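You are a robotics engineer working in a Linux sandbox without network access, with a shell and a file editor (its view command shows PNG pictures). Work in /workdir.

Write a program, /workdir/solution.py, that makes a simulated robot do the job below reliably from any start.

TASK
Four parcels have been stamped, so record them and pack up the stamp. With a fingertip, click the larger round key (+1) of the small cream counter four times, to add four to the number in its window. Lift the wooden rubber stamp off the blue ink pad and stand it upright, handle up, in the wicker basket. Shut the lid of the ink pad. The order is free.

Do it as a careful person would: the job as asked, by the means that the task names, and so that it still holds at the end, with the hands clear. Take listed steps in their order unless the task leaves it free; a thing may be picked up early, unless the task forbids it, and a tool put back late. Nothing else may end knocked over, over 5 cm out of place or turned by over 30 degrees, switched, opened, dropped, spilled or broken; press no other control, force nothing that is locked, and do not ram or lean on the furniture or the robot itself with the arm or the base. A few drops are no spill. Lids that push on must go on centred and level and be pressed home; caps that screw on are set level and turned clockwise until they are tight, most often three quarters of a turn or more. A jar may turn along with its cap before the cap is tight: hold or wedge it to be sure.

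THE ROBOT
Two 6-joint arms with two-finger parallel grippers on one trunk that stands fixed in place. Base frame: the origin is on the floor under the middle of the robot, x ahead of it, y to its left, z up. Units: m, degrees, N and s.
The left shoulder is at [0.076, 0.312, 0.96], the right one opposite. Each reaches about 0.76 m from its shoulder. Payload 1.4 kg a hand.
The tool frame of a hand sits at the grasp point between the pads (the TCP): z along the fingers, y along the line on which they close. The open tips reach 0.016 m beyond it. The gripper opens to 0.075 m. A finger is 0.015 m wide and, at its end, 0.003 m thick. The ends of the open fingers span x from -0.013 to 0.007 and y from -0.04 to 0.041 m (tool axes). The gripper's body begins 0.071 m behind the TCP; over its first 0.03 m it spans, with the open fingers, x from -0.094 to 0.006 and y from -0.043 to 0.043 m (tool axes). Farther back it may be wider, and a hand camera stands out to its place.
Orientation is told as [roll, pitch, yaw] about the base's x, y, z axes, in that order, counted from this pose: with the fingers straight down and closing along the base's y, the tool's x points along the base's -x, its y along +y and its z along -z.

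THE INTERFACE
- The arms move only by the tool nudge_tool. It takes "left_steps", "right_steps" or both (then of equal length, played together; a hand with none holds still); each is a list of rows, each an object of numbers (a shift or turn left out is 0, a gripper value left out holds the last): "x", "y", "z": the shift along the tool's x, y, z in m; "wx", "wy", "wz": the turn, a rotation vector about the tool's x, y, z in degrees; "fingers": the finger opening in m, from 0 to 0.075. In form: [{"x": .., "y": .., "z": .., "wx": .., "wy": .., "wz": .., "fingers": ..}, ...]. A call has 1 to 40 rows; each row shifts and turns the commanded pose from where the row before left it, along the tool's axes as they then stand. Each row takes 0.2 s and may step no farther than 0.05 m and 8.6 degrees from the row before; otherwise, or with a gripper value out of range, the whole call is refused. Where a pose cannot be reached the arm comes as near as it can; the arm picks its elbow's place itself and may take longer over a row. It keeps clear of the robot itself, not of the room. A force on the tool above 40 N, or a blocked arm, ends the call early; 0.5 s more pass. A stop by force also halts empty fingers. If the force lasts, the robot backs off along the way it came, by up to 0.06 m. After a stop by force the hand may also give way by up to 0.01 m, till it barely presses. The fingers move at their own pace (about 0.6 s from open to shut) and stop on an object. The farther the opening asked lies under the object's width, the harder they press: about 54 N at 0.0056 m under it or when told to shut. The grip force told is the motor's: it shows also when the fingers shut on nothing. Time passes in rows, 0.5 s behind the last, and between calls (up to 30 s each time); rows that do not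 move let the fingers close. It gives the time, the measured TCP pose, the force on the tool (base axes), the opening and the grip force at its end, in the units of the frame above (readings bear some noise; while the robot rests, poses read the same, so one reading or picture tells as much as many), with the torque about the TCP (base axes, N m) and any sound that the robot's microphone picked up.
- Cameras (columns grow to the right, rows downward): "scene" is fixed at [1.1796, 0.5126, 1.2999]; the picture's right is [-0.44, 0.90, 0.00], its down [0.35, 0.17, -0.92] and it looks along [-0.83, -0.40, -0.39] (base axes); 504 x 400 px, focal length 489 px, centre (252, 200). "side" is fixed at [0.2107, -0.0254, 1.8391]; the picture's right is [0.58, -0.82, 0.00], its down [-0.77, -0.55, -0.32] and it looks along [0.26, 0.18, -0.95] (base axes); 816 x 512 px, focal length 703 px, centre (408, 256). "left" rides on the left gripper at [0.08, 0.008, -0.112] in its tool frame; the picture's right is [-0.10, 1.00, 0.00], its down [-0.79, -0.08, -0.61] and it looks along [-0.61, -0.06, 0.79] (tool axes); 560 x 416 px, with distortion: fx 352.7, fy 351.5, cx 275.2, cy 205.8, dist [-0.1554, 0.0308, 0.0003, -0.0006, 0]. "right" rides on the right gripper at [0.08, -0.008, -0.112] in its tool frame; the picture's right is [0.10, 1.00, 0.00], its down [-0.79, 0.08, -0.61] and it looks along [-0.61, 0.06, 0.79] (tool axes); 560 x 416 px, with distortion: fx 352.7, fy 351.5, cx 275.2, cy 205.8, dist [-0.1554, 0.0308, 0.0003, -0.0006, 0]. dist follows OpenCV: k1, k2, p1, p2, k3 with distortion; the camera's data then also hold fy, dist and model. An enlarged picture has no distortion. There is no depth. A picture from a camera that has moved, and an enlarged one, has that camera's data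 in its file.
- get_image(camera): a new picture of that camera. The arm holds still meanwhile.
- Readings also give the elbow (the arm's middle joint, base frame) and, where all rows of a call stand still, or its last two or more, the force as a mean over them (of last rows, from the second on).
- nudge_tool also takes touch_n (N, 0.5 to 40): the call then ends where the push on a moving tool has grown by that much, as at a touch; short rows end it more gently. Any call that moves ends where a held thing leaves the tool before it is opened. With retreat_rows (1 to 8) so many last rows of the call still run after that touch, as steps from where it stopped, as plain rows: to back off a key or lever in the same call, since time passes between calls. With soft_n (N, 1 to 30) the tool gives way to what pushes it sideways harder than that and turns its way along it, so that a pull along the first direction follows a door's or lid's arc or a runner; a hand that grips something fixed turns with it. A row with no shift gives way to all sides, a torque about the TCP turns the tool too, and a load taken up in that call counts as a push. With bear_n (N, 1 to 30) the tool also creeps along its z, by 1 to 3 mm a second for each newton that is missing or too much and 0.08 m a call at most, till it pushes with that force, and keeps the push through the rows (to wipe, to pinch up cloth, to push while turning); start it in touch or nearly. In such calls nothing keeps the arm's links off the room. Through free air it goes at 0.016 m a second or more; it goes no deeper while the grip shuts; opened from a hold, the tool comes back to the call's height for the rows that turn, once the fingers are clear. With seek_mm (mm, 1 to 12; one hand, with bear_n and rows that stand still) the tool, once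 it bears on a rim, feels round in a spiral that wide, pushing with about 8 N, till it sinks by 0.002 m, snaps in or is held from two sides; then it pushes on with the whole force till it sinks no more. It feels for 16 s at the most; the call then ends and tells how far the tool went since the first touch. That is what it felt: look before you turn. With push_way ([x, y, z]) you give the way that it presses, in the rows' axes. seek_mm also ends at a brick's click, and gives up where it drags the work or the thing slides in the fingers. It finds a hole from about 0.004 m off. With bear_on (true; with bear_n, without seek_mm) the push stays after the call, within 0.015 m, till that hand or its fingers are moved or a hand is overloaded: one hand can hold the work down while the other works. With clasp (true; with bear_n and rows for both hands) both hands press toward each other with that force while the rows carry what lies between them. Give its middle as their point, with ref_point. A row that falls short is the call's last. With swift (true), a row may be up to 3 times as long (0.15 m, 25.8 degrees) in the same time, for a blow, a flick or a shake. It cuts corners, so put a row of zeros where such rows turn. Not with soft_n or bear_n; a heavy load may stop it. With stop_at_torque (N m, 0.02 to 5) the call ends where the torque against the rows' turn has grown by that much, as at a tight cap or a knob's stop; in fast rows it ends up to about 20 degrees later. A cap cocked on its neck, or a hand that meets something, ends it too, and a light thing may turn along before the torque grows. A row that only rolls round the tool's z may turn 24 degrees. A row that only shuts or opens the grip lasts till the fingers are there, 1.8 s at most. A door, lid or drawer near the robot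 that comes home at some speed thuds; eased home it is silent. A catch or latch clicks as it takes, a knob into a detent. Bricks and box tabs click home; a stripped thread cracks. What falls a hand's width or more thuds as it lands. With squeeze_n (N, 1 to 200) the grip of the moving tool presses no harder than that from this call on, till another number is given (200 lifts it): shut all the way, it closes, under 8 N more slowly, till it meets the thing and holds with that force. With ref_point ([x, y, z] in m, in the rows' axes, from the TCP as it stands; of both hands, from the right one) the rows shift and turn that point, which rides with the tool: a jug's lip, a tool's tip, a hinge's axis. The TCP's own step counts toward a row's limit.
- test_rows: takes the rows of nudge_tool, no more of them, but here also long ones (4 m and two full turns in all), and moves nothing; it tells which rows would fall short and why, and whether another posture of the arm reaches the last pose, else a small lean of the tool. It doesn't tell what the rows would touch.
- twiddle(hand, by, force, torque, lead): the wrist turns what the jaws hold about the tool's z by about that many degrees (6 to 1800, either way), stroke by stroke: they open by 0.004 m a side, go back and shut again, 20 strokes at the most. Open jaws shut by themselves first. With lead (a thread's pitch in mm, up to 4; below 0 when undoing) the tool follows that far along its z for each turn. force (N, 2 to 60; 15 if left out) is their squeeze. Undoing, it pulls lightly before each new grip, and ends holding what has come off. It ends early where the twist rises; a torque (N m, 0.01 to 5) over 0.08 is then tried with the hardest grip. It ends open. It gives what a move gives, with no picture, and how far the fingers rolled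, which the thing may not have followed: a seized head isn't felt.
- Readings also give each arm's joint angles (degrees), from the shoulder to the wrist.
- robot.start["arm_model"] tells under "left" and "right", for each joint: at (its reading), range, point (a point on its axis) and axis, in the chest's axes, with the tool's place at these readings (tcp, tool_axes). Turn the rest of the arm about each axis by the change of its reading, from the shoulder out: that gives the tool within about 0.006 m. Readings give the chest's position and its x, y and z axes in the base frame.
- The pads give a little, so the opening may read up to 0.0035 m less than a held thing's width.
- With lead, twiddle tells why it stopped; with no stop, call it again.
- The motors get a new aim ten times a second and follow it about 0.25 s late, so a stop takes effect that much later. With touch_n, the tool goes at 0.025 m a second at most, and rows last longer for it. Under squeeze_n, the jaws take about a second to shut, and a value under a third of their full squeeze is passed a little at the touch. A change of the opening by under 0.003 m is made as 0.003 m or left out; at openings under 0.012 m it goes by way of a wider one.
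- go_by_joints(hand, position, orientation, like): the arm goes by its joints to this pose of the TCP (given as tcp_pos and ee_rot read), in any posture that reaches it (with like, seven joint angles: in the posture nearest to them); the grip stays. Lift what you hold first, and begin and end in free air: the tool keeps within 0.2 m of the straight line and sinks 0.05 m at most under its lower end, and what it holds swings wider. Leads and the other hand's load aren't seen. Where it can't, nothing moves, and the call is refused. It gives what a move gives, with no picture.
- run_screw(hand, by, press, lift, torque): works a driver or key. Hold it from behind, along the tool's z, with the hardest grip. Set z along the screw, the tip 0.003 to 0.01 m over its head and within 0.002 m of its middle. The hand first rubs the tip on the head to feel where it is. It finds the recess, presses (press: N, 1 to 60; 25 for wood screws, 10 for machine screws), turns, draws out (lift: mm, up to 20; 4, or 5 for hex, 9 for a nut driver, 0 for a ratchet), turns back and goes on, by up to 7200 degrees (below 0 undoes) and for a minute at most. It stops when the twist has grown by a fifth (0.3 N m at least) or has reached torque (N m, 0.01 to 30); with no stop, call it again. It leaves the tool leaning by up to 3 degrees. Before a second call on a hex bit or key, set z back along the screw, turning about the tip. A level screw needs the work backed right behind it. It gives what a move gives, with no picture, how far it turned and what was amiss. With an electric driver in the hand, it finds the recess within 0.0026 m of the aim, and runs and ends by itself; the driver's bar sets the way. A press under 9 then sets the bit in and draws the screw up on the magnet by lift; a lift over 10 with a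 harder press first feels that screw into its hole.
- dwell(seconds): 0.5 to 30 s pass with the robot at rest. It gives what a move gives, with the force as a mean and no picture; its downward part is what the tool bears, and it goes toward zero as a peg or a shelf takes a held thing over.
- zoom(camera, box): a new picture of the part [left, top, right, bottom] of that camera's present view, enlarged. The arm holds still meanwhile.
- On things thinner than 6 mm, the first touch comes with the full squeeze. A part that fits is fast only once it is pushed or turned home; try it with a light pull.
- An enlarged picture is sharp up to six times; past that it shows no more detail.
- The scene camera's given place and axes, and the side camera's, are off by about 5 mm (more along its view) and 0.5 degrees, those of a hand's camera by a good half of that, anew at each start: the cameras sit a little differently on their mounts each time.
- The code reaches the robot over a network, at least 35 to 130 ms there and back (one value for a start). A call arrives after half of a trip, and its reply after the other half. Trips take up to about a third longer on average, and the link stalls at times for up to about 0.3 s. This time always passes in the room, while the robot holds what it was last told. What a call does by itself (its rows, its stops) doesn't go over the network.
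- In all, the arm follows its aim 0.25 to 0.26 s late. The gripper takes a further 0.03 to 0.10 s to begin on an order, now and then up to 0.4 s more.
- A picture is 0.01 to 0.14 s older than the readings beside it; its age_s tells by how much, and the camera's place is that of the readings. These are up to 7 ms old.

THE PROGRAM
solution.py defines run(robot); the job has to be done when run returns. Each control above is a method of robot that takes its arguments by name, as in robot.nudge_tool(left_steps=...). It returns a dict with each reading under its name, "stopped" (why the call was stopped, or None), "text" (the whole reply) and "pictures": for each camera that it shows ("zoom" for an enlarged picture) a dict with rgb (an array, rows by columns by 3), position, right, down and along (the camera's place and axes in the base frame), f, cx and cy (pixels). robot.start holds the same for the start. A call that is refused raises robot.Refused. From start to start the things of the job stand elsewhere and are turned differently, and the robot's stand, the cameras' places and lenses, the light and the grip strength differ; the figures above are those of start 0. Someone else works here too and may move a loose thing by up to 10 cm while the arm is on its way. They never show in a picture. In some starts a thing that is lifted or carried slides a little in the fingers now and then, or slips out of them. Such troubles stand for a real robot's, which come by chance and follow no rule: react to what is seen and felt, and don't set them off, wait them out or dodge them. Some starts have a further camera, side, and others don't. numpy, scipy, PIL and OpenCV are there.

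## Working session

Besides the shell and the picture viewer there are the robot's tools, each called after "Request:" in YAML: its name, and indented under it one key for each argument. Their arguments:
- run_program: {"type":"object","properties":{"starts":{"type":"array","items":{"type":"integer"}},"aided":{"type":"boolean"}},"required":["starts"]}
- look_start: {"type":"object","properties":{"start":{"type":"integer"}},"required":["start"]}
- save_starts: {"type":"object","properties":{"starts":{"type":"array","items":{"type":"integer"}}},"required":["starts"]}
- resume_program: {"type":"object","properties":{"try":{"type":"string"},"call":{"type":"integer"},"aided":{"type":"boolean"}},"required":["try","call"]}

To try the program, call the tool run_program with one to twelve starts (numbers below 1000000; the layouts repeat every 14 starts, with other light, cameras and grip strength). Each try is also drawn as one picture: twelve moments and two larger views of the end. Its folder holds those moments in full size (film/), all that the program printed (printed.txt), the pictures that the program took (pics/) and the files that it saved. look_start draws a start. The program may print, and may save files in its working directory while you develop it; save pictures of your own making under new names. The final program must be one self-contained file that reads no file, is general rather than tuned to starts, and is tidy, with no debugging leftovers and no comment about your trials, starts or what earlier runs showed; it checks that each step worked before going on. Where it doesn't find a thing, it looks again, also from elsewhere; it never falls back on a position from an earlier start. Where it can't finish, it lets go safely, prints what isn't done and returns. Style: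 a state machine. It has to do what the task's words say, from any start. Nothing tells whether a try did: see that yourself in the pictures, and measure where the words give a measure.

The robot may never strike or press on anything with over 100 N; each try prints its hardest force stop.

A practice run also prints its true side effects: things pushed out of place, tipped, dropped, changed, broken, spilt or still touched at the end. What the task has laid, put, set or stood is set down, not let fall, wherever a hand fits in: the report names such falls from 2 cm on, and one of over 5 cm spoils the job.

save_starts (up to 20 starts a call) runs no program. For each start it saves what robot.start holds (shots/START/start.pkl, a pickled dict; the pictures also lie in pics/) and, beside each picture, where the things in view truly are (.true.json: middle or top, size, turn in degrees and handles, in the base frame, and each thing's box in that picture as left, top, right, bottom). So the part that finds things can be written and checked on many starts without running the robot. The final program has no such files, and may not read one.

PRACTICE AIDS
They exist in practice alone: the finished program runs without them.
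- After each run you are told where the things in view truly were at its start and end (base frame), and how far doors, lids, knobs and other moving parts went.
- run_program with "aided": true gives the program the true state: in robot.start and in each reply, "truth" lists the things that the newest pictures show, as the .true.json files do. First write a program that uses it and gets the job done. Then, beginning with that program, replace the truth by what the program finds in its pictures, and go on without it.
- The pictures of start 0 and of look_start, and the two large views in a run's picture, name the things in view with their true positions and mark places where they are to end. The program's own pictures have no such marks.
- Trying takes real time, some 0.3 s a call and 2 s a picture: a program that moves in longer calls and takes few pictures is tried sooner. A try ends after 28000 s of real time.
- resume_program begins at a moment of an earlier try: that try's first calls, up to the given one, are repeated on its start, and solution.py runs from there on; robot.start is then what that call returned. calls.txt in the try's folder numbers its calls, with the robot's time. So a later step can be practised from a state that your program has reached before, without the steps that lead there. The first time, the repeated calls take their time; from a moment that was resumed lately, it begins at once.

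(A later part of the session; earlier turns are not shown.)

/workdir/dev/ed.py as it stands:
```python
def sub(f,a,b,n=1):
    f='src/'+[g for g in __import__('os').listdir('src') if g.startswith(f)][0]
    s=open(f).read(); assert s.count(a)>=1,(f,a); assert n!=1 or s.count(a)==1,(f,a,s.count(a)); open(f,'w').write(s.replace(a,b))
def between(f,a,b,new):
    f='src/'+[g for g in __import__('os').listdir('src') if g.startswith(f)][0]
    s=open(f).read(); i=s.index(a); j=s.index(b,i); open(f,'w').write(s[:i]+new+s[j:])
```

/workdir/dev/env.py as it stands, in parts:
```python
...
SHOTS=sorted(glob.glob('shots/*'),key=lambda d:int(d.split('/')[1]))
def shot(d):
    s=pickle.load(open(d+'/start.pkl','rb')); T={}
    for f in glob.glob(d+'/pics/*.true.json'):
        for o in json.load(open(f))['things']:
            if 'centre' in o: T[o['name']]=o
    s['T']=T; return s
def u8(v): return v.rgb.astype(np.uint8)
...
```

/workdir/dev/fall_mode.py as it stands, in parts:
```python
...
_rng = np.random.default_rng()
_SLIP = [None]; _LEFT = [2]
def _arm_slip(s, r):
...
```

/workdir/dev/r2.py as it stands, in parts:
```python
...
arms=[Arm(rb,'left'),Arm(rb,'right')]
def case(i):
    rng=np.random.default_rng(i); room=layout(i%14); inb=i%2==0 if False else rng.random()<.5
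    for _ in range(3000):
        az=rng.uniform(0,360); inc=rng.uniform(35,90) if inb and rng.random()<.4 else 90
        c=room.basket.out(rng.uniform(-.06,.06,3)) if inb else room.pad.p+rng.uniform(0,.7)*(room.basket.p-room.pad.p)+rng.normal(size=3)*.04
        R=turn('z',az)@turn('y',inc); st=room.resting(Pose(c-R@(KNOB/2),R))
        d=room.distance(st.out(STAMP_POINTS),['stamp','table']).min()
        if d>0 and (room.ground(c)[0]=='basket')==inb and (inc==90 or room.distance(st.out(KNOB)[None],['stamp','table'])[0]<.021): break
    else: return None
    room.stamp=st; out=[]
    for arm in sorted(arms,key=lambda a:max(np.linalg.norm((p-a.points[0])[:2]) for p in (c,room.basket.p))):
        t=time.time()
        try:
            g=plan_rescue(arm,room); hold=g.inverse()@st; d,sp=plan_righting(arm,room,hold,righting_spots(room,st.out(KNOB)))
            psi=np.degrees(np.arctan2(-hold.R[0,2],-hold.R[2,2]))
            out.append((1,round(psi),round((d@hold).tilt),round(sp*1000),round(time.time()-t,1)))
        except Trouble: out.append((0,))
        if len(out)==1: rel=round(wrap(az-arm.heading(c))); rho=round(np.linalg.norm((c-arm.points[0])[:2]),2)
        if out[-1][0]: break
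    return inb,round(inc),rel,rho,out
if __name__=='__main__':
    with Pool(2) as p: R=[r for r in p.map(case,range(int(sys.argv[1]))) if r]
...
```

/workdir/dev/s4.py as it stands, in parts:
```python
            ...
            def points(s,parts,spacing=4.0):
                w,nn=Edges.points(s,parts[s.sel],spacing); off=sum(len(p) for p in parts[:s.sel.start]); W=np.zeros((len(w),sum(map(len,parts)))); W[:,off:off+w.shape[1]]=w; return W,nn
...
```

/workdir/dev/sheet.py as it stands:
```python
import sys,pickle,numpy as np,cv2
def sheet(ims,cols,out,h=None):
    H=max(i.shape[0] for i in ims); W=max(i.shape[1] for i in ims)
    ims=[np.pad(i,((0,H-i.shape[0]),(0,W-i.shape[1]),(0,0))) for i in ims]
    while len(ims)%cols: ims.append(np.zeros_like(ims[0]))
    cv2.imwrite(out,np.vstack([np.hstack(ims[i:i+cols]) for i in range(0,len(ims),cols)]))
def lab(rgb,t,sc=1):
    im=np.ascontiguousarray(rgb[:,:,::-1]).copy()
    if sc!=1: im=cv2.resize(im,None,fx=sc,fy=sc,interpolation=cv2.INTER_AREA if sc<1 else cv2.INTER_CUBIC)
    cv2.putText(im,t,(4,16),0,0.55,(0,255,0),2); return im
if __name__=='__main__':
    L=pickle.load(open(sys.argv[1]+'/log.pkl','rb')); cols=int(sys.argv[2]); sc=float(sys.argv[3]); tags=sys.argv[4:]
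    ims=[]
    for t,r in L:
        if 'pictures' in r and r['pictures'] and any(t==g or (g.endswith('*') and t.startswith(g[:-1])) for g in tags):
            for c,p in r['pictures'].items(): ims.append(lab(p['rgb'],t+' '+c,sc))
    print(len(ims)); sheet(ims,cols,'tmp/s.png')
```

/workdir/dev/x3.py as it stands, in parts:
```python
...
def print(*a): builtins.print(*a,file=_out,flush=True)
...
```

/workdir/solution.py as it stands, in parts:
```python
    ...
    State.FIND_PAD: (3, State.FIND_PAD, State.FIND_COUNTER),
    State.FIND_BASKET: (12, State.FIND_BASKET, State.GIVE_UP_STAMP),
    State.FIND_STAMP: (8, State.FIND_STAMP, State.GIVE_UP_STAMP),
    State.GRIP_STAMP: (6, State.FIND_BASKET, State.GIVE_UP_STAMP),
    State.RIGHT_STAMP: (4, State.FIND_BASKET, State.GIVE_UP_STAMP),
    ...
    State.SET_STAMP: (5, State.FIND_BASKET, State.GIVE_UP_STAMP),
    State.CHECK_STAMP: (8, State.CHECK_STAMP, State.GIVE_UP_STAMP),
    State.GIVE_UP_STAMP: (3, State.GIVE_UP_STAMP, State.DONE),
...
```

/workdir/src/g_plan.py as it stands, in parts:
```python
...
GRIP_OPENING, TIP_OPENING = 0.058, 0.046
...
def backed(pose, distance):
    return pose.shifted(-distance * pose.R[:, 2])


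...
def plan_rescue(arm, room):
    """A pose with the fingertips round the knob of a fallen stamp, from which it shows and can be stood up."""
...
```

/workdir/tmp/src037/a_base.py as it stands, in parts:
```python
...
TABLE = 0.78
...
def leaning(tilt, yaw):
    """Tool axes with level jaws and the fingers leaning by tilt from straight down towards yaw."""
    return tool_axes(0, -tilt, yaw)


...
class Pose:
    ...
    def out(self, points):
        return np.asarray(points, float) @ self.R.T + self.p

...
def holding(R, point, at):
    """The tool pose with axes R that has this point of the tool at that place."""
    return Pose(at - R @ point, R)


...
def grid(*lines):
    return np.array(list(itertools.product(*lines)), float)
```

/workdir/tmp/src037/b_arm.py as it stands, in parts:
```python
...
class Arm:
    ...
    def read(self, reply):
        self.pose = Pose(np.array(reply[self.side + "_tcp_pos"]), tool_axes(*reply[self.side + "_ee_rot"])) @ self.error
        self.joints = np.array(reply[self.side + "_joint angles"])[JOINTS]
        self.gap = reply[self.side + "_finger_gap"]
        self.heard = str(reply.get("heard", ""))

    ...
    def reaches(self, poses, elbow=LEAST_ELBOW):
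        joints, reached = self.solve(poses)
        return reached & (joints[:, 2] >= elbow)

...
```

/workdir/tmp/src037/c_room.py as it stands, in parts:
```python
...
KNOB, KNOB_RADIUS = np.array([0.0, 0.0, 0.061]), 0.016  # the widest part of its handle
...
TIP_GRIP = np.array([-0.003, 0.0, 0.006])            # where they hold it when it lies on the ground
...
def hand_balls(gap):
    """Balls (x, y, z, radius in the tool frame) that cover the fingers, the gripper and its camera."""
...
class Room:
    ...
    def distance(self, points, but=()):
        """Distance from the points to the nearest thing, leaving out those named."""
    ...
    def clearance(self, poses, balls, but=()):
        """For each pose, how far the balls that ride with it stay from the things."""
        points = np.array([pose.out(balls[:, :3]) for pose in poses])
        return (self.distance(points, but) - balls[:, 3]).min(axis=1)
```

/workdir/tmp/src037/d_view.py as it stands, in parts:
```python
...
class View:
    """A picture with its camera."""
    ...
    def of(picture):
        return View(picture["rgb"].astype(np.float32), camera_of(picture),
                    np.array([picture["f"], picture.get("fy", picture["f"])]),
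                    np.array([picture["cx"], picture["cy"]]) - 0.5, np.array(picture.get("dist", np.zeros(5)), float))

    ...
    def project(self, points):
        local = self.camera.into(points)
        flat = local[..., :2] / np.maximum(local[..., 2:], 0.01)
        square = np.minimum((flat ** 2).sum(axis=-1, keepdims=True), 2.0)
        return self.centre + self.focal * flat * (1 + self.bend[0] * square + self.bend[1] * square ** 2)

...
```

```bash
cd /workdir; export OMP_NUM_THREADS=1 OPENBLAS_NUM_THREADS=1; cat > dev/r7.py <<'E'
src=open('dev/r2.py').read()
exec(src[:src.index("    room.stamp=st; out=[]")]+'''    room.stamp=st; arm=min(arms,key=lambda a:max(np.linalg.norm((p-a.points[0])[:2]) for p in (c,room.basket.p)))
    turns = [room.stamp.R @ leaning(*angles) for angles in grid(np.arange(-110, 111, 10), np.arange(0, 360, 10))]
    poses = [holding(R, TIP_GRIP, room.stamp.out(KNOB)) for R in turns if R[2, 2] < -0.5]
    space = np.min([room.clearance([backed(pose, back) for pose in poses], hand_balls(TIP_OPENING), ["stamp"]) for back in (0, 0.025)], axis=0)
    reach=arm.reaches(poses,25.)
    eyes = np.array([pose.out(arm.mount.p) for pose in poses])
    vis=room.distance(np.linspace(eyes, room.stamp.out(KNOB / 2), 30), ["stamp"]).min(axis=0) > 0
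    psi=np.degrees(np.arccos([-p.R[:,2]@st.R[:,2] for p in poses]))
    try: plan_rescue(arm,room); ok=1
    except Trouble: ok=0
    f=lambda m:(round(1000*space[m].max()) if m.any() else -99)
    g=reach&vis&(space>-.01)
    return inb,ok,i%14,round(inc),f(reach),f(reach&vis),round(psi[g].min()) if g.any() else -1
''')
if __name__=='__main__':
    with Pool(2) as p: R=[r for r in p.map(case,range(140)) if r]
    for r in sorted(R):
        if not r[1]: print(r)
E
python3 dev/r7.py | tr '\n' ' '
```

```text
(False, 0, 0, 90, -99, -99, -1) (False, 0, 0, 90, -16, -16, -1) (False, 0, 0, 90, -15, -99, -1) (False, 0, 0, 90, -11, -26, -1) (False, 0, 0, 90, -9, -9, 110) (False, 0, 0, 90, 7, 4, 110) (False, 0, 2, 90, -11, -11, -1) (False, 0, 3, 90, -9, -18, -1) (False, 0, 4, 90, -22, -99, -1) (False, 0, 4, 90, -15, -15, -1) (False, 0, 5, 90, -6, -18, -1) (False, 0, 6, 90, -9, -9, 110) (False, 0, 8, 90, -99, -99, -1) (False, 0, 9, 90, -99, -99, -1) (False, 0, 9, 90, -12, -16, -1) (False, 0, 9, 90, -11, -15, -1) (False, 0, 11, 90, -6, -6, 110) (False, 0, 11, 90, -2, -4, 110) (False, 0, 11, 90, 7, 7, 90) (False, 0, 12, 90, 7, 3, 100) (True, 0, 0, 77, -13, -14, -1) (True, 0, 0, 90, -13, -13, -1) (True, 0, 0, 90, 9, 8, 100) (True, 0, 1, 90, -5, -12, -1) (True, 0, 1, 90, 0, -12, -1) (True, 0, 2, 90, -12, -12, -1) (True, 0, 2, 90, 2, -13, -1) (True, 0, 3, 90, -5, -6, 90) (True, 0, 4, 90, -3, -3, 90) (True, 0, 4, 90, 6, 0, 90) (True, 0, 4, 90, 8, 8, 90) (True, 0, 4, 90, 10, 7, 90) (True, 0, 6, 90, -10, -10, -1) (True, 0, 7, 90, -12, -12, -1) (True, 0, 10, 90, -2, -3, 100) (True, 0, 10, 90, -1, -1, 90) (True, 0, 10, 90, 1, 1, 100) (True, 0, 11, 53, -4, -13, -1) (True, 0, 11, 90, -15, -99, -1) (True, 0, 11, 90, -13, -13, -1) (True, 0, 11, 90, -8, -8, 90) (True, 0, 11, 90, 2, -99, -1) (True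, 0, 12, 90, -13, -14, -1) (True, 0, 12, 90, -1, -11, -1) (True, 0, 12, 90, 1, -99, -1) 
```

```bash
cd /workdir; cat > tmp/e.py <<'E'
exec(open('dev/ed.py').read())
sub('h','State.FIND_BASKET: (12,','State.FIND_BASKET: (14,')
sub('h','State.FIND_STAMP: (8,','State.FIND_STAMP: (10,')
sub('h','State.GRIP_STAMP: (6,','State.GRIP_STAMP: (8,')
sub('h','State.CHECK_STAMP: (8,','State.CHECK_STAMP: (10,')
E
python3 tmp/e.py; sed -e 's/_SLIP = \[None\]; _LEFT = \[2\]/_SLIP = [int(_rng.integers(4, 38))]; _LEFT = [0]/' dev/fall_mode.py > dev/fall1_mode.py; cat src/*.py dev/trailer.py dev/fall1_mode.py > solution.py
```

```text
(no output)
```

Request:
run_program:
  starts: [1,2,3,4,5,6,8,10]
  aided: true

```text
start 1: the program ran to its end; ended at 66 s after 43 calls; force stops 0; side effects: none; picture: runs/038_start1/film.png
truly, at the start (base frame, m): row key of the counter middle [0.442, 0.158, 0.8], slid to -0.0 (shut 0.0, open 0.002); rubber stamp middle [0.43, -0.116, 0.831], turned -90.0 degrees; work basket top [0.405, -0.359, 0.788], turned 74.0 degrees; lid of the ink pad middle [0.481, -0.116, 0.822], turned to 105.1 degrees (shut 0.0, open 180.0); work basket middle [0.405, -0.359, 0.83], turned 74.0 degrees; ink pad middle [0.43, -0.116, 0.786], turned -90.0 degrees; zero key of the counter middle [0.436, 0.134, 0.8], slid to -0.0 (shut 0.0, open 0.002); row counter middle [0.46, 0.15, 0.79], turned -90.0 degrees; lever of the button press middle [0.643, 0.532, 1.087], turned to -0.0 degrees (shut 0.0, open 62.0)
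truly, at the end (base frame, m): row key of the counter middle [0.442, 0.158, 0.8], slid to -0.0 (shut 0.0, open 0.002); rubber stamp middle [0.401, -0.362, 0.827], turned -107.0 degrees; work basket top [0.405, -0.359, 0.788], turned 74.0 degrees; lid of the ink pad middle [0.481, -0.117, 0.822], turned to 105.1 degrees (shut 0.0, open 180.0); work basket middle [0.405, -0.359, 0.83], turned 74.0 degrees; zero key of the counter middle [0.436, 0.134, 0.8], slid to -0.0 (shut 0.0, open 0.002); row counter middle [0.46, 0.15, 0.79], turned -90.0 degrees; ink pad middle [0.43, -0.117, 0.786], turned -90.0 degrees; lever of the button press middle [0.643, 0.532, 1.087], turned to -0.0 degrees (shut 0.0, open 62.0)
truly, parts that move: row key of the counter slides from 0 (shut) to 2 (open) mm: -0 at the start, -0 to -0 on the way, -0 at the end; lid of the ink pad turns from 0 (shut) to 180 (open) degrees: 105.1 at the start, 105.1 to 105.1 on the way, 105.1 at the end; zero key of the counter slides from 0 (shut) to 2 (open) mm: -0 at the start, -0 to -0 on the way, -0 at the end; lever of the button press turns from 0 (shut) to 62 (open) degrees: -0 at the start, -0 to -0 on the way, -0 at the end; kitchen scale tare button slides from 0 (shut) to 2 (open) mm: -0 at the start, -0 to -0 on the way, -0 at the end
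SET_STAMP: the right hand did not get there: slipped
Not done: the lid of the ink pad is not shut; 0 instead of 4 have been added to the counter.

start 2: the program ran to its end; ended at 75 s after 45 calls; force stops 0; side effects: none; picture: runs/038_start2/film.png
truly, at the start (base frame, m): row key of the counter middle [0.442, 0.258, 0.8], slid to -0.0 (shut 0.0, open 0.002); rubber stamp middle [0.43, -0.104, 0.831], turned -90.0 degrees; work basket top [0.442, -0.358, 0.788], turned -143.0 degrees; lid of the ink pad middle [0.481, -0.104, 0.822], turned to 105.1 degrees (shut 0.0, open 180.0); zero key of the counter middle [0.436, 0.234, 0.8], slid to -0.0 (shut 0.0, open 0.002); row counter middle [0.46, 0.25, 0.79], turned -90.0 degrees; ink pad middle [0.43, -0.104, 0.786], turned -90.0 degrees; work basket middle [0.442, -0.358, 0.83], turned -143.0 degrees
truly, at the end (base frame, m): row key of the counter middle [0.442, 0.258, 0.8], slid to -0.0 (shut 0.0, open 0.002); rubber stamp middle [0.431, -0.342, 0.827], turned -157.0 degrees; work basket top [0.442, -0.358, 0.788], turned -143.0 degrees; lid of the ink pad middle [0.481, -0.105, 0.822], turned to 105.2 degrees (shut 0.0, open 180.0); work basket middle [0.442, -0.358, 0.83], turned -143.0 degrees; zero key of the counter middle [0.436, 0.234, 0.8], slid to -0.0 (shut 0.0, open 0.002); row counter middle [0.46, 0.25, 0.79], turned -90.0 degrees; ink pad middle [0.431, -0.106, 0.786], turned -90.0 degrees; lever of the button press middle [0.643, 0.632, 1.087], turned to -0.0 degrees (shut 0.0, open 62.0)
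truly, parts that move: row key of the counter slides from 0 (shut) to 2 (open) mm: -0 at the start, -0 to -0 on the way, -0 at the end; lid of the ink pad turns from 0 (shut) to 180 (open) degrees: 105.1 at the start, 105.1 to 105.2 on the way, 105.2 at the end; zero key of the counter slides from 0 (shut) to 2 (open) mm: -0 at the start, -0 to -0 on the way, -0 at the end; lever of the button press turns from 0 (shut) to 62 (open) degrees: -0 at the start, -0 to -0 on the way, -0 at the end; kitchen scale tare button slides from 0 (shut) to 2 (open) mm: -0 at the start, -0 to -0 on the way, -0 at the end
GRIP_STAMP: the right hand did not get there: slipped
Not done: the lid of the ink pad is not shut; 0 instead of 4 have been added to the counter.

start 3: the program ran to its end; ended at 325 s after 113 calls; force stops 0; side effects: stamp tipped; stamp was dropped, not set down; rubber stamp was let fall 9 cm into its place; picture: runs/038_start3/film.png
truly, at the start (base frame, m): row key of the counter middle [0.442, 0.208, 0.8], slid to -0.0 (shut 0.0, open 0.002); rubber stamp middle [0.509, 0.03, 0.831], turned -90.0 degrees; work basket top [0.462, -0.176, 0.788], turned -152.0 degrees; lid of the ink pad middle [0.56, 0.03, 0.822], turned to 105.1 degrees (shut 0.0, open 180.0); work basket middle [0.462, -0.176, 0.83], turned -152.0 degrees; ink pad middle [0.509, 0.03, 0.786], turned -90.0 degrees; zero key of the counter middle [0.436, 0.184, 0.8], slid to -0.0 (shut 0.0, open 0.002); lever of the button press middle [0.643, 0.582, 1.087], turned to -0.0 degrees (shut 0.0, open 62.0); row counter middle [0.46, 0.2, 0.79], turned -90.0 degrees
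truly, at the end (base frame, m): row key of the counter middle [0.442, 0.208, 0.8], slid to -0.0 (shut 0.0, open 0.002); rubber stamp middle [0.549, 0.112, 0.803], turned -9.0 degrees; work basket top [0.462, -0.176, 0.788], turned -152.0 degrees; lid of the ink pad middle [0.568, 0.032, 0.819], turned to 117.0 degrees (shut 0.0, open 180.0); zero key of the counter middle [0.436, 0.184, 0.8], slid to -0.0 (shut 0.0, open 0.002); work basket middle [0.462, -0.176, 0.83], turned -152.0 degrees; row counter middle [0.46, 0.2, 0.79], turned -90.0 degrees; lever of the button press middle [0.643, 0.582, 1.087], turned to -0.0 degrees (shut 0.0, open 62.0)
truly, parts that move: row key of the counter slides from 0 (shut) to 2 (open) mm: -0 at the start, -0 to -0 on the way, -0 at the end; lid of the ink pad turns from 0 (shut) to 180 (open) degrees: 105.1 at the start, 105.1 to 117 on the way, 117 at the end; zero key of the counter slides from 0 (shut) to 2 (open) mm: -0 at the start, -0 to -0 on the way, -0 at the end; lever of the button press turns from 0 (shut) to 62 (open) degrees: -0 at the start, -0 to -0 on the way, -0 at the end
GRIP_STAMP: the right hand did not get there: slipped
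GRIP_STAMP: there is no way for the hand to stand the fallen stamp up
GRIP_STAMP: there is no way for the hand to stand the fallen stamp up
GRIP_STAMP: there is no way for the hand to stand the fallen stamp up
GRIP_STAMP: there is no way for the hand to stand the fallen stamp up
GRIP_STAMP: there is no way for the hand to stand the fallen stamp up
GRIP_STAMP: there is no way for the hand to stand the fallen stamp up
GRIP_STAMP: there is no way for the hand to stand the fallen stamp up
Not done: the stamp does not stand in the basket; the lid of the ink pad is not shut; 0 instead of 4 have been added to the counter.

start 4: the program ran to its end; ended at 298 s after 130 calls; force stops 0; side effects: stamp was dropped, not set down; rubber stamp was let fall 12 cm into its place; picture: runs/038_start4/film.png
truly, at the start (base frame, m): row key of the counter middle [0.492, 0.258, 0.8], slid to -0.0 (shut 0.0, open 0.002); rubber stamp middle [0.48, 0.029, 0.831], turned -90.0 degrees; work basket top [0.556, -0.191, 0.788], turned 2.0 degrees; lid of the ink pad middle [0.531, 0.029, 0.822], turned to 105.1 degrees (shut 0.0, open 180.0); ink pad middle [0.48, 0.029, 0.786], turned -90.0 degrees; work basket middle [0.556, -0.191, 0.83], turned 2.0 degrees; zero key of the counter middle [0.486, 0.234, 0.8], slid to -0.0 (shut 0.0, open 0.002); row counter middle [0.51, 0.25, 0.79], turned -90.0 degrees
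truly, at the end (base frame, m): row key of the counter middle [0.492, 0.258, 0.8], slid to -0.0 (shut 0.0, open 0.002); rubber stamp middle [0.507, -0.046, 0.826], turned -77.0 degrees; work basket top [0.554, -0.198, 0.788], turned 5.0 degrees; lid of the ink pad middle [0.532, 0.031, 0.821], turned to 110.0 degrees (shut 0.0, open 180.0); row counter middle [0.51, 0.25, 0.79], turned -90.0 degrees; work basket middle [0.554, -0.198, 0.83], turned 5.0 degrees
truly, parts that move: row key of the counter slides from 0 (shut) to 2 (open) mm: -0 at the start, -0 to -0 on the way, -0 at the end; lid of the ink pad turns from 0 (shut) to 180 (open) degrees: 105.1 at the start, 105.1 to 110 on the way, 110 at the end; zero key of the counter slides from 0 (shut) to 2 (open) mm: -0 at the start, -0 to -0 on the way, -0 at the end
CARRY_STAMP: the right hand did not get there: slipped
GRIP_STAMP: the stamp is not where it was
GRIP_STAMP: the stamp is not where it was
GRIP_STAMP: the stamp is not where it was
GRIP_STAMP: the stamp is not where it was
GRIP_STAMP: the stamp is not where it was
GRIP_STAMP: the stamp is not where it was
GRIP_STAMP: the stamp is not where it was
Not done: the stamp does not stand in the basket; the lid of the ink pad is not shut; 0 instead of 4 have been added to the counter.

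start 5: the program ran to its end; ended at 70 s after 45 calls; force stops 0; side effects: none; picture: runs/038_start5/film.png
truly, at the start (base frame, m): row key of the counter middle [0.492, 0.208, 0.8], slid to -0.0 (shut 0.0, open 0.002); rubber stamp middle [0.449, 0.03, 0.831], turned -90.0 degrees; work basket top [0.431, -0.175, 0.788], turned 90.0 degrees; lid of the ink pad middle [0.5, 0.03, 0.822], turned to 105.1 degrees (shut 0.0, open 180.0); work basket middle [0.431, -0.175, 0.83], turned 90.0 degrees; ink pad middle [0.449, 0.03, 0.786], turned -90.0 degrees; zero key of the counter middle [0.486, 0.184, 0.8], slid to -0.0 (shut 0.0, open 0.002); row counter middle [0.51, 0.2, 0.79], turned -90.0 degrees
truly, at the end (base frame, m): row key of the counter middle [0.492, 0.208, 0.8], slid to -0.0 (shut 0.0, open 0.002); rubber stamp middle [0.43, -0.182, 0.827], turned -102.0 degrees; work basket top [0.431, -0.175, 0.788], turned 90.0 degrees; lid of the ink pad middle [0.5, 0.03, 0.822], turned to 105.1 degrees (shut 0.0, open 180.0); work basket middle [0.431, -0.175, 0.83], turned 90.0 degrees; zero key of the counter middle [0.486, 0.184, 0.8], slid to -0.0 (shut 0.0, open 0.002); row counter middle [0.51, 0.2, 0.79], turned -90.0 degrees
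truly, parts that move: row key of the counter slides from 0 (shut) to 2 (open) mm: -0 at the start, -0 to -0 on the way, -0 at the end; lid of the ink pad turns from 0 (shut) to 180 (open) degrees: 105.1 at the start, 105.1 to 105.1 on the way, 105.1 at the end; zero key of the counter slides from 0 (shut) to 2 (open) mm: -0 at the start, -0 to -0 on the way, -0 at the end
SET_STAMP: the right hand did not get there: slipped
Not done: the lid of the ink pad is not shut; 0 instead of 4 have been added to the counter.

start 6: the program ran to its end; ended at 237 s after 119 calls; force stops 0; side effects: none; picture: runs/038_start6/film.png
truly, at the start (base frame, m): row key of the counter middle [0.492, 0.208, 0.8], slid to -0.0 (shut 0.0, open 0.002); rubber stamp middle [0.48, -0.082, 0.831], turned -90.0 degrees; work basket top [0.537, -0.363, 0.788], turned 150.0 degrees; lid of the ink pad middle [0.531, -0.082, 0.822], turned to 105.1 degrees (shut 0.0, open 180.0); ink pad middle [0.48, -0.082, 0.786], turned -90.0 degrees; work basket middle [0.537, -0.363, 0.83], turned 150.0 degrees; zero key of the counter middle [0.486, 0.184, 0.8], slid to -0.0 (shut 0.0, open 0.002); row counter middle [0.51, 0.2, 0.79], turned -90.0 degrees; lever of the button press middle [0.693, 0.582, 1.087], turned to -0.0 degrees (shut 0.0, open 62.0)
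truly, at the end (base frame, m): row key of the counter middle [0.492, 0.208, 0.8], slid to -0.0 (shut 0.0, open 0.002); rubber stamp middle [0.539, -0.356, 0.827], turned 47.0 degrees; work basket top [0.537, -0.363, 0.788], turned 150.0 degrees; lid of the ink pad middle [0.533, -0.082, 0.822], turned to 105.5 degrees (shut 0.0, open 180.0); work basket middle [0.537, -0.363, 0.83], turned 150.0 degrees; zero key of the counter middle [0.486, 0.184, 0.8], slid to -0.0 (shut 0.0, open 0.002); row counter middle [0.51, 0.2, 0.79], turned -90.0 degrees; ink pad middle [0.483, -0.083, 0.786], turned -89.0 degrees
truly, parts that move: row key of the counter slides from 0 (shut) to 2 (open) mm: -0 at the start, -0 to -0 on the way, -0 at the end; lid of the ink pad turns from 0 (shut) to 180 (open) degrees: 105.1 at the start, 105.1 to 105.5 on the way, 105.5 at the end; zero key of the counter slides from 0 (shut) to 2 (open) mm: -0 at the start, -0 to -0 on the way, -0 at the end; lever of the button press turns from 0 (shut) to 62 (open) degrees: -0 at the start, -0 to -0 on the way, -0 at the end; kitchen scale tare button slides from 0 (shut) to 2 (open) mm: -0 at the start, -0 to -0 on the way, -0 at the end
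CARRY_STAMP: the right hand did not get there: slipped
GRIP_STAMP: the stamp is not where it was
Not done: the lid of the ink pad is not shut; 0 instead of 4 have been added to the counter.

start 8: the program ran to its end; ended at 83 s after 54 calls; force stops 0; side effects: none; picture: runs/038_start8/film.png
truly, at the start (base frame, m): row key of the counter middle [0.492, 0.208, 0.8], slid to -0.0 (shut 0.0, open 0.002); rubber stamp middle [0.48, -0.125, 0.831], turned -90.0 degrees; work basket top [0.513, -0.512, 0.788], turned 110.0 degrees; lid of the ink pad middle [0.531, -0.125, 0.822], turned to 105.1 degrees (shut 0.0, open 180.0); zero key of the counter middle [0.486, 0.184, 0.8], slid to -0.0 (shut 0.0, open 0.002); row counter middle [0.51, 0.2, 0.79], turned -90.0 degrees; ink pad middle [0.48, -0.125, 0.786], turned -90.0 degrees; work basket middle [0.513, -0.512, 0.83], turned 110.0 degrees
truly, at the end (base frame, m): row key of the counter middle [0.492, 0.208, 0.8], slid to -0.0 (shut 0.0, open 0.002); rubber stamp middle [0.506, -0.512, 0.827], turned -101.0 degrees; work basket top [0.513, -0.512, 0.788], turned 110.0 degrees; lid of the ink pad middle [0.531, -0.125, 0.822], turned to 105.1 degrees (shut 0.0, open 180.0); work basket middle [0.513, -0.512, 0.83], turned 110.0 degrees; zero key of the counter middle [0.486, 0.184, 0.8], slid to -0.0 (shut 0.0, open 0.002); row counter middle [0.51, 0.2, 0.79], turned -90.0 degrees; ink pad middle [0.48, -0.125, 0.786], turned -90.0 degrees
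truly, parts that move: row key of the counter slides from 0 (shut) to 2 (open) mm: -0 at the start, -0 to -0 on the way, -0 at the end; lid of the ink pad turns from 0 (shut) to 180 (open) degrees: 105.1 at the start, 105.1 to 105.1 on the way, 105.1 at the end; zero key of the counter slides from 0 (shut) to 2 (open) mm: -0 at the start, -0 to -0 on the way, -0 at the end; kitchen scale tare button slides from 0 (shut) to 2 (open) mm: -0 at the start, -0 to -0 on the way, -0 at the end
CARRY_STAMP: the right hand did not get there: slipped
Not done: the lid of the ink pad is not shut; 0 instead of 4 have been added to the counter.

start 10: the program ran to its end; ended at 217 s after 112 calls; force stops 0; side effects: stamp tipped; stamp was dropped, not set down; rubber stamp was let fall 16 cm into its place; picture: runs/038_start10/film.png
truly, at the start (base frame, m): row key of the counter middle [0.492, 0.208, 0.8], slid to -0.0 (shut 0.0, open 0.002); rubber stamp middle [0.48, 0.068, 0.831], turned -90.0 degrees; work basket top [0.508, -0.299, 0.788], turned 42.0 degrees; lid of the ink pad middle [0.531, 0.068, 0.822], turned to 105.1 degrees (shut 0.0, open 180.0); zero key of the counter middle [0.486, 0.184, 0.8], slid to -0.0 (shut 0.0, open 0.002); ink pad middle [0.48, 0.068, 0.786], turned -90.0 degrees; row counter middle [0.51, 0.2, 0.79], turned -90.0 degrees; work basket middle [0.508, -0.299, 0.83], turned 42.0 degrees
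truly, at the end (base frame, m): row key of the counter middle [0.492, 0.208, 0.8], slid to -0.0 (shut 0.0, open 0.002); rubber stamp middle [0.585, -0.094, 0.796], turned 110.0 degrees; work basket top [0.508, -0.299, 0.788], turned 42.0 degrees; lid of the ink pad middle [0.534, 0.069, 0.821], turned to 109.6 degrees (shut 0.0, open 180.0); work basket middle [0.508, -0.299, 0.83], turned 42.0 degrees; zero key of the counter middle [0.486, 0.184, 0.8], slid to -0.0 (shut 0.0, open 0.002); row counter middle [0.51, 0.2, 0.79], turned -90.0 degrees; ink pad middle [0.481, 0.068, 0.786], turned -89.0 degrees
truly, parts that move: row key of the counter slides from 0 (shut) to 2 (open) mm: -0 at the start, -0 to -0 on the way, -0 at the end; lid of the ink pad turns from 0 (shut) to 180 (open) degrees: 105.1 at the start, 105.1 to 109.6 on the way, 109.6 at the end; zero key of the counter slides from 0 (shut) to 2 (open) mm: -0 at the start, -0 to -0 on the way, -0 at the end
CARRY_STAMP: the right hand did not get there: slipped
GRIP_STAMP: there is no way for the hand to stand the fallen stamp up
GRIP_STAMP: there is no way for the hand to stand the fallen stamp up
GRIP_STAMP: there is no way for the hand to stand the fallen stamp up
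GRIP_STAMP: there is no way for the hand to stand the fallen stamp up
GRIP_STAMP: there is no way for the hand to stand the fallen stamp up
GRIP_STAMP: there is no way for the hand to stand the fallen stamp up
GRIP_STAMP: there is no way for the hand to stand the fallen stamp up
Not done: the stamp does not stand in the basket; the lid of the ink pad is not shut; 0 instead of 4 have been added to the counter.
```

```bash
cd /workdir; export OMP_NUM_THREADS=1 OPENBLAS_NUM_THREADS=1; cat > dev/r8.py <<'E'
src=open('dev/r2.py').read()
exec(src[:src.index("def case")])
def righting_spots(room, found_at):
    c=grid((0.43,),np.arange(-.55,.2,.05),[TABLE+.02]); free=room.distance(c,["stamp","table"])>.05
    c=c[free]; c=c[np.argsort(np.abs(c[:,1]+.31))][:3]
    return [room.pad.p,room.basket.p]+list(c)+[found_at]*bool(room.distance(found_at[None], ["stamp", "table"])[0] > 0.04)
exec(src[src.index("def case"):])
E
time python3 dev/r8.py 140 | grep -E "^(table|basket)"; python3 - <<'E'
exec(open('dev/env.py').read())
s=shot(SHOTS[0]); print(np.array(s['arm_model']['right']['range']))
ims=[]
for k in range(14):
    s=shot('shots/%d'%(14+k)); v=View.of(s['pictures']['scene']); im=u8(v).copy()
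    for p in grid((.43,),np.arange(-.6,.3,.05),[TABLE]): cv2.circle(im,tuple(int(x) for x in v.project(p)),2,(255,0,255),-1)
    ims.append(lab(im,str(k),.62))
sheet(ims,5,'tmp/s.png')
E
```

```text
table 84 first arm 66 either 68 leans [31  3 18 16]
basket 56 first arm 41 either 41 leans [ 0 10 14 17]
[[-148.  173.]
 [ -88.  118.]
 [   0.    0.]
 [   2.  175.]
 [ -88.   88.]
 [   2.  178.]
 [-118.  118.]]
real	0m54.205s
user	1m41.689s
sys	0m0.722s
```

View /workdir/tmp/s.png

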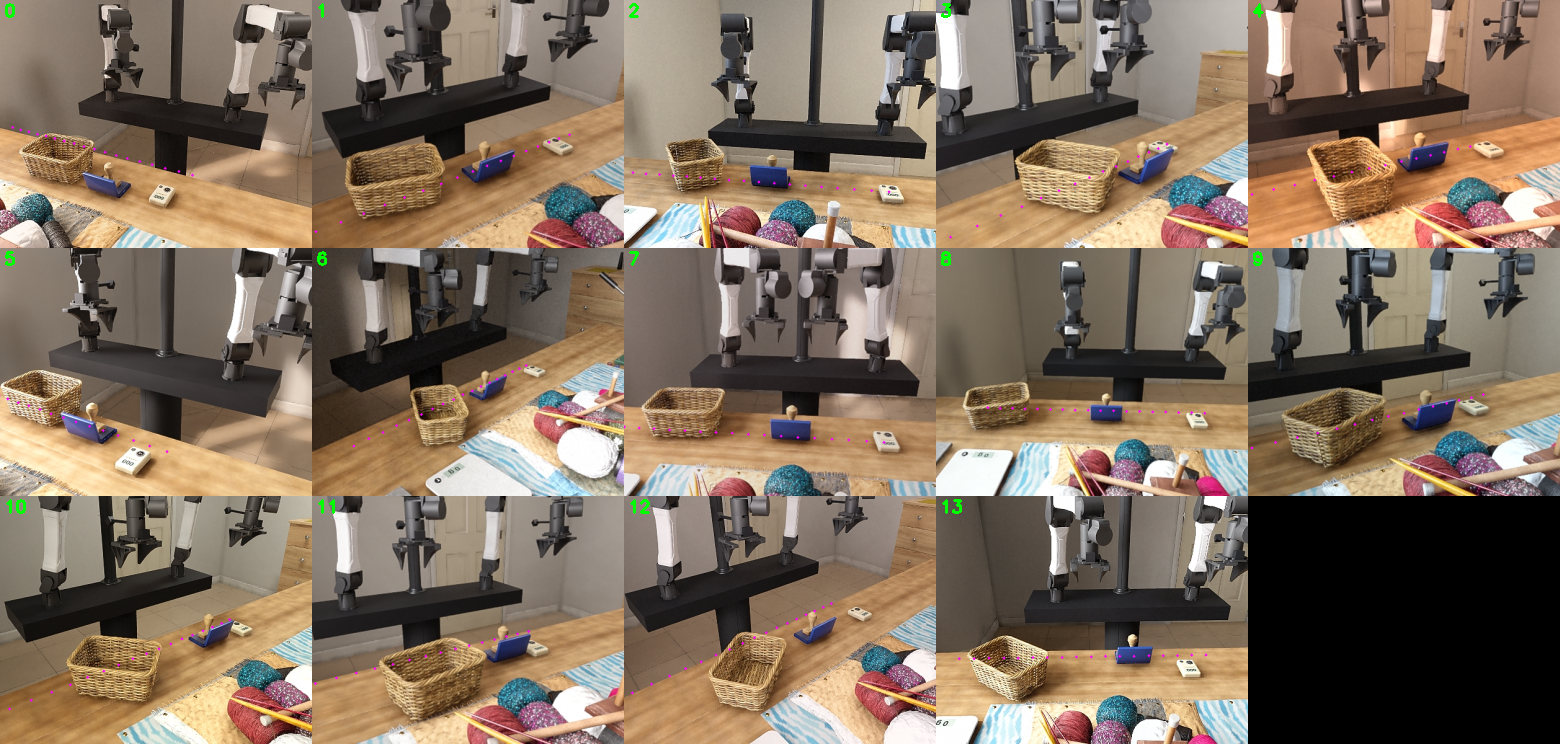

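```bash
cd /workdir; export OMP_NUM_THREADS=1 OPENBLAS_NUM_THREADS=1; for s in 4 6; do sed -n '/SLIP at/,$p' runs/038_start$s/notes.txt | grep -E "stamp|TRUE" | sed -E 's/err \[[^]]*\] \[[^]]*\]//; s/ +/ /g' | cut -c1-120 | head -16; echo; done; grep -B3 "SLIP at" runs/038_start4/notes.txt | cut -c1-100
```

```text
 28 r stamp sup 0.64 [503.8 -41.5 804.1] yaw -166 tilt 99 grip-knob [ 2.2 97. -173.8]
 30 stamp NOT SEEN [0.48, 0.12, 0.42, 0.37, 0.36, 0.43]
 32 r stamp sup 0.64 [492.5 -70.5 780. ] yaw 2 tilt 0 grip-knob [ -58.3 97.6 -217.3]
 34 stamp NOT SEEN [0.4, 0.39]
 TROUBLE the stamp is not where it was []
 40 r stamp sup 0.64 [506.6 -42.6 805.2] yaw -172 tilt 101 grip-knob [ 0.4 100.3 -178. ]
 42 stamp NOT SEEN [0.43, 0.32, 0.49, 0.36, 0.37, 0.36]
 44 stamp NOT SEEN [0.33, 0.16, 0.39, 0.13, 0.19, 0.26]
 46 stamp NOT SEEN [0.3, 0.31, 0.5, 0.51, 0.46, 0.47]
 48 stamp NOT SEEN [0.44, 0.58, 0.54, 0.44, 0.52, 0.58]
 53 stamp NOT SEEN [0.37, 0.41, 0.45, 0.43, 0.58, 0.58]
 55 r stamp sup 0.67 [540.9 -41.3 787.9] yaw -172 tilt 37 grip-knob [ 5.9 2.6 -192.2]
 57 r stamp sup 0.65 [540.8 -43.3 788.4] yaw -174 tilt 34 grip-knob [ -18.3 -2.8 -116.9]
 59 stamp NOT SEEN [0.5, 0.53]
 TROUBLE the stamp is not where it was []
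 66 r stamp sup 0.76 [527.6 -46.8 788.5] yaw 179 tilt 30 grip-knob [ -24.3 66.2 -113.8]

 27 stamp NOT SEEN [0.51, 0.2, 0.31, 0.51, 0.49, 0.27]
 29 stamp NOT SEEN [0.29, 0.3, 0.31, 0.33, 0.26, 0.37]
 31 stamp NOT SEEN [0.21, 0.24, 0.22, 0.29, 0.26, 0.27]
 34 stamp NOT SEEN [0.26, 0.23, 0.11, 0.17, 0.34, 0.19]
 36 stamp NOT SEEN [0.48, 0.44, 0.56, 0.6, 0.67, 0.5]
 38 stamp NOT SEEN [0.48, 0.39, 0.46, 0.66, 0.55, 0.51]
 43 stamp NOT SEEN [0.52, 0.54, 0.44, 0.5, 0.62, 0.6]
 45 stamp NOT SEEN [0.31, 0.43, 0.0, 0.33, 0.34, 0.31]
 47 r stamp sup 0.71 [439.3 -68.6 801.8] yaw 50 tilt 96 grip-knob [ -61.3 -92.3 -227.8]
 49 r stamp sup 0.75 [444. -65.1 803.2] yaw 44 tilt 97 grip-knob [ -16.9 10.6 -128.9]
 51 r stamp sup 0.70 [445.8 -60.7 806.4] yaw 59 tilt 101 grip-knob [ -0.3 -2.1 -67. ]
 57 stamp NOT SEEN [0.37, 0.24]
 TROUBLE the stamp is not where it was []
 64 r stamp sup 0.85 [443.6 -68.3 810.2] yaw 55 tilt 104 grip-knob [ -73.4 7.3 -157.1]
 66 r stamp sup 0.82 [443.9 -63.7 811.9] yaw 40 tilt 104 grip-knob [ -18. 10.8 -128.8]
 70 r stamp sup 0.72 [438.1 -62.1 811. ] yaw 31 tilt 103 grip-knob [ -2.1 -13. -63.2]

   TRUE rubber stamp [0.504, -0.046, 0.826] -84.0 16 
   TRUE work basket [0.554, -0.198, 0.83] 5.0 0 
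   heard 23 thud
   SLIP at [517.2 -83.6 967.6]
```

```bash
cd /workdir && cat src/*.py > solution.py && python3 dev/lint.py; wc -l solution.py
```

```text
unused def run
unused arg own_spread guess
unused arg adjusted own
unused arg shape lid
unused arg own_spread guess
unused arg shape lid
unused arg shape lid
1656 lines
1656 solution.py
```

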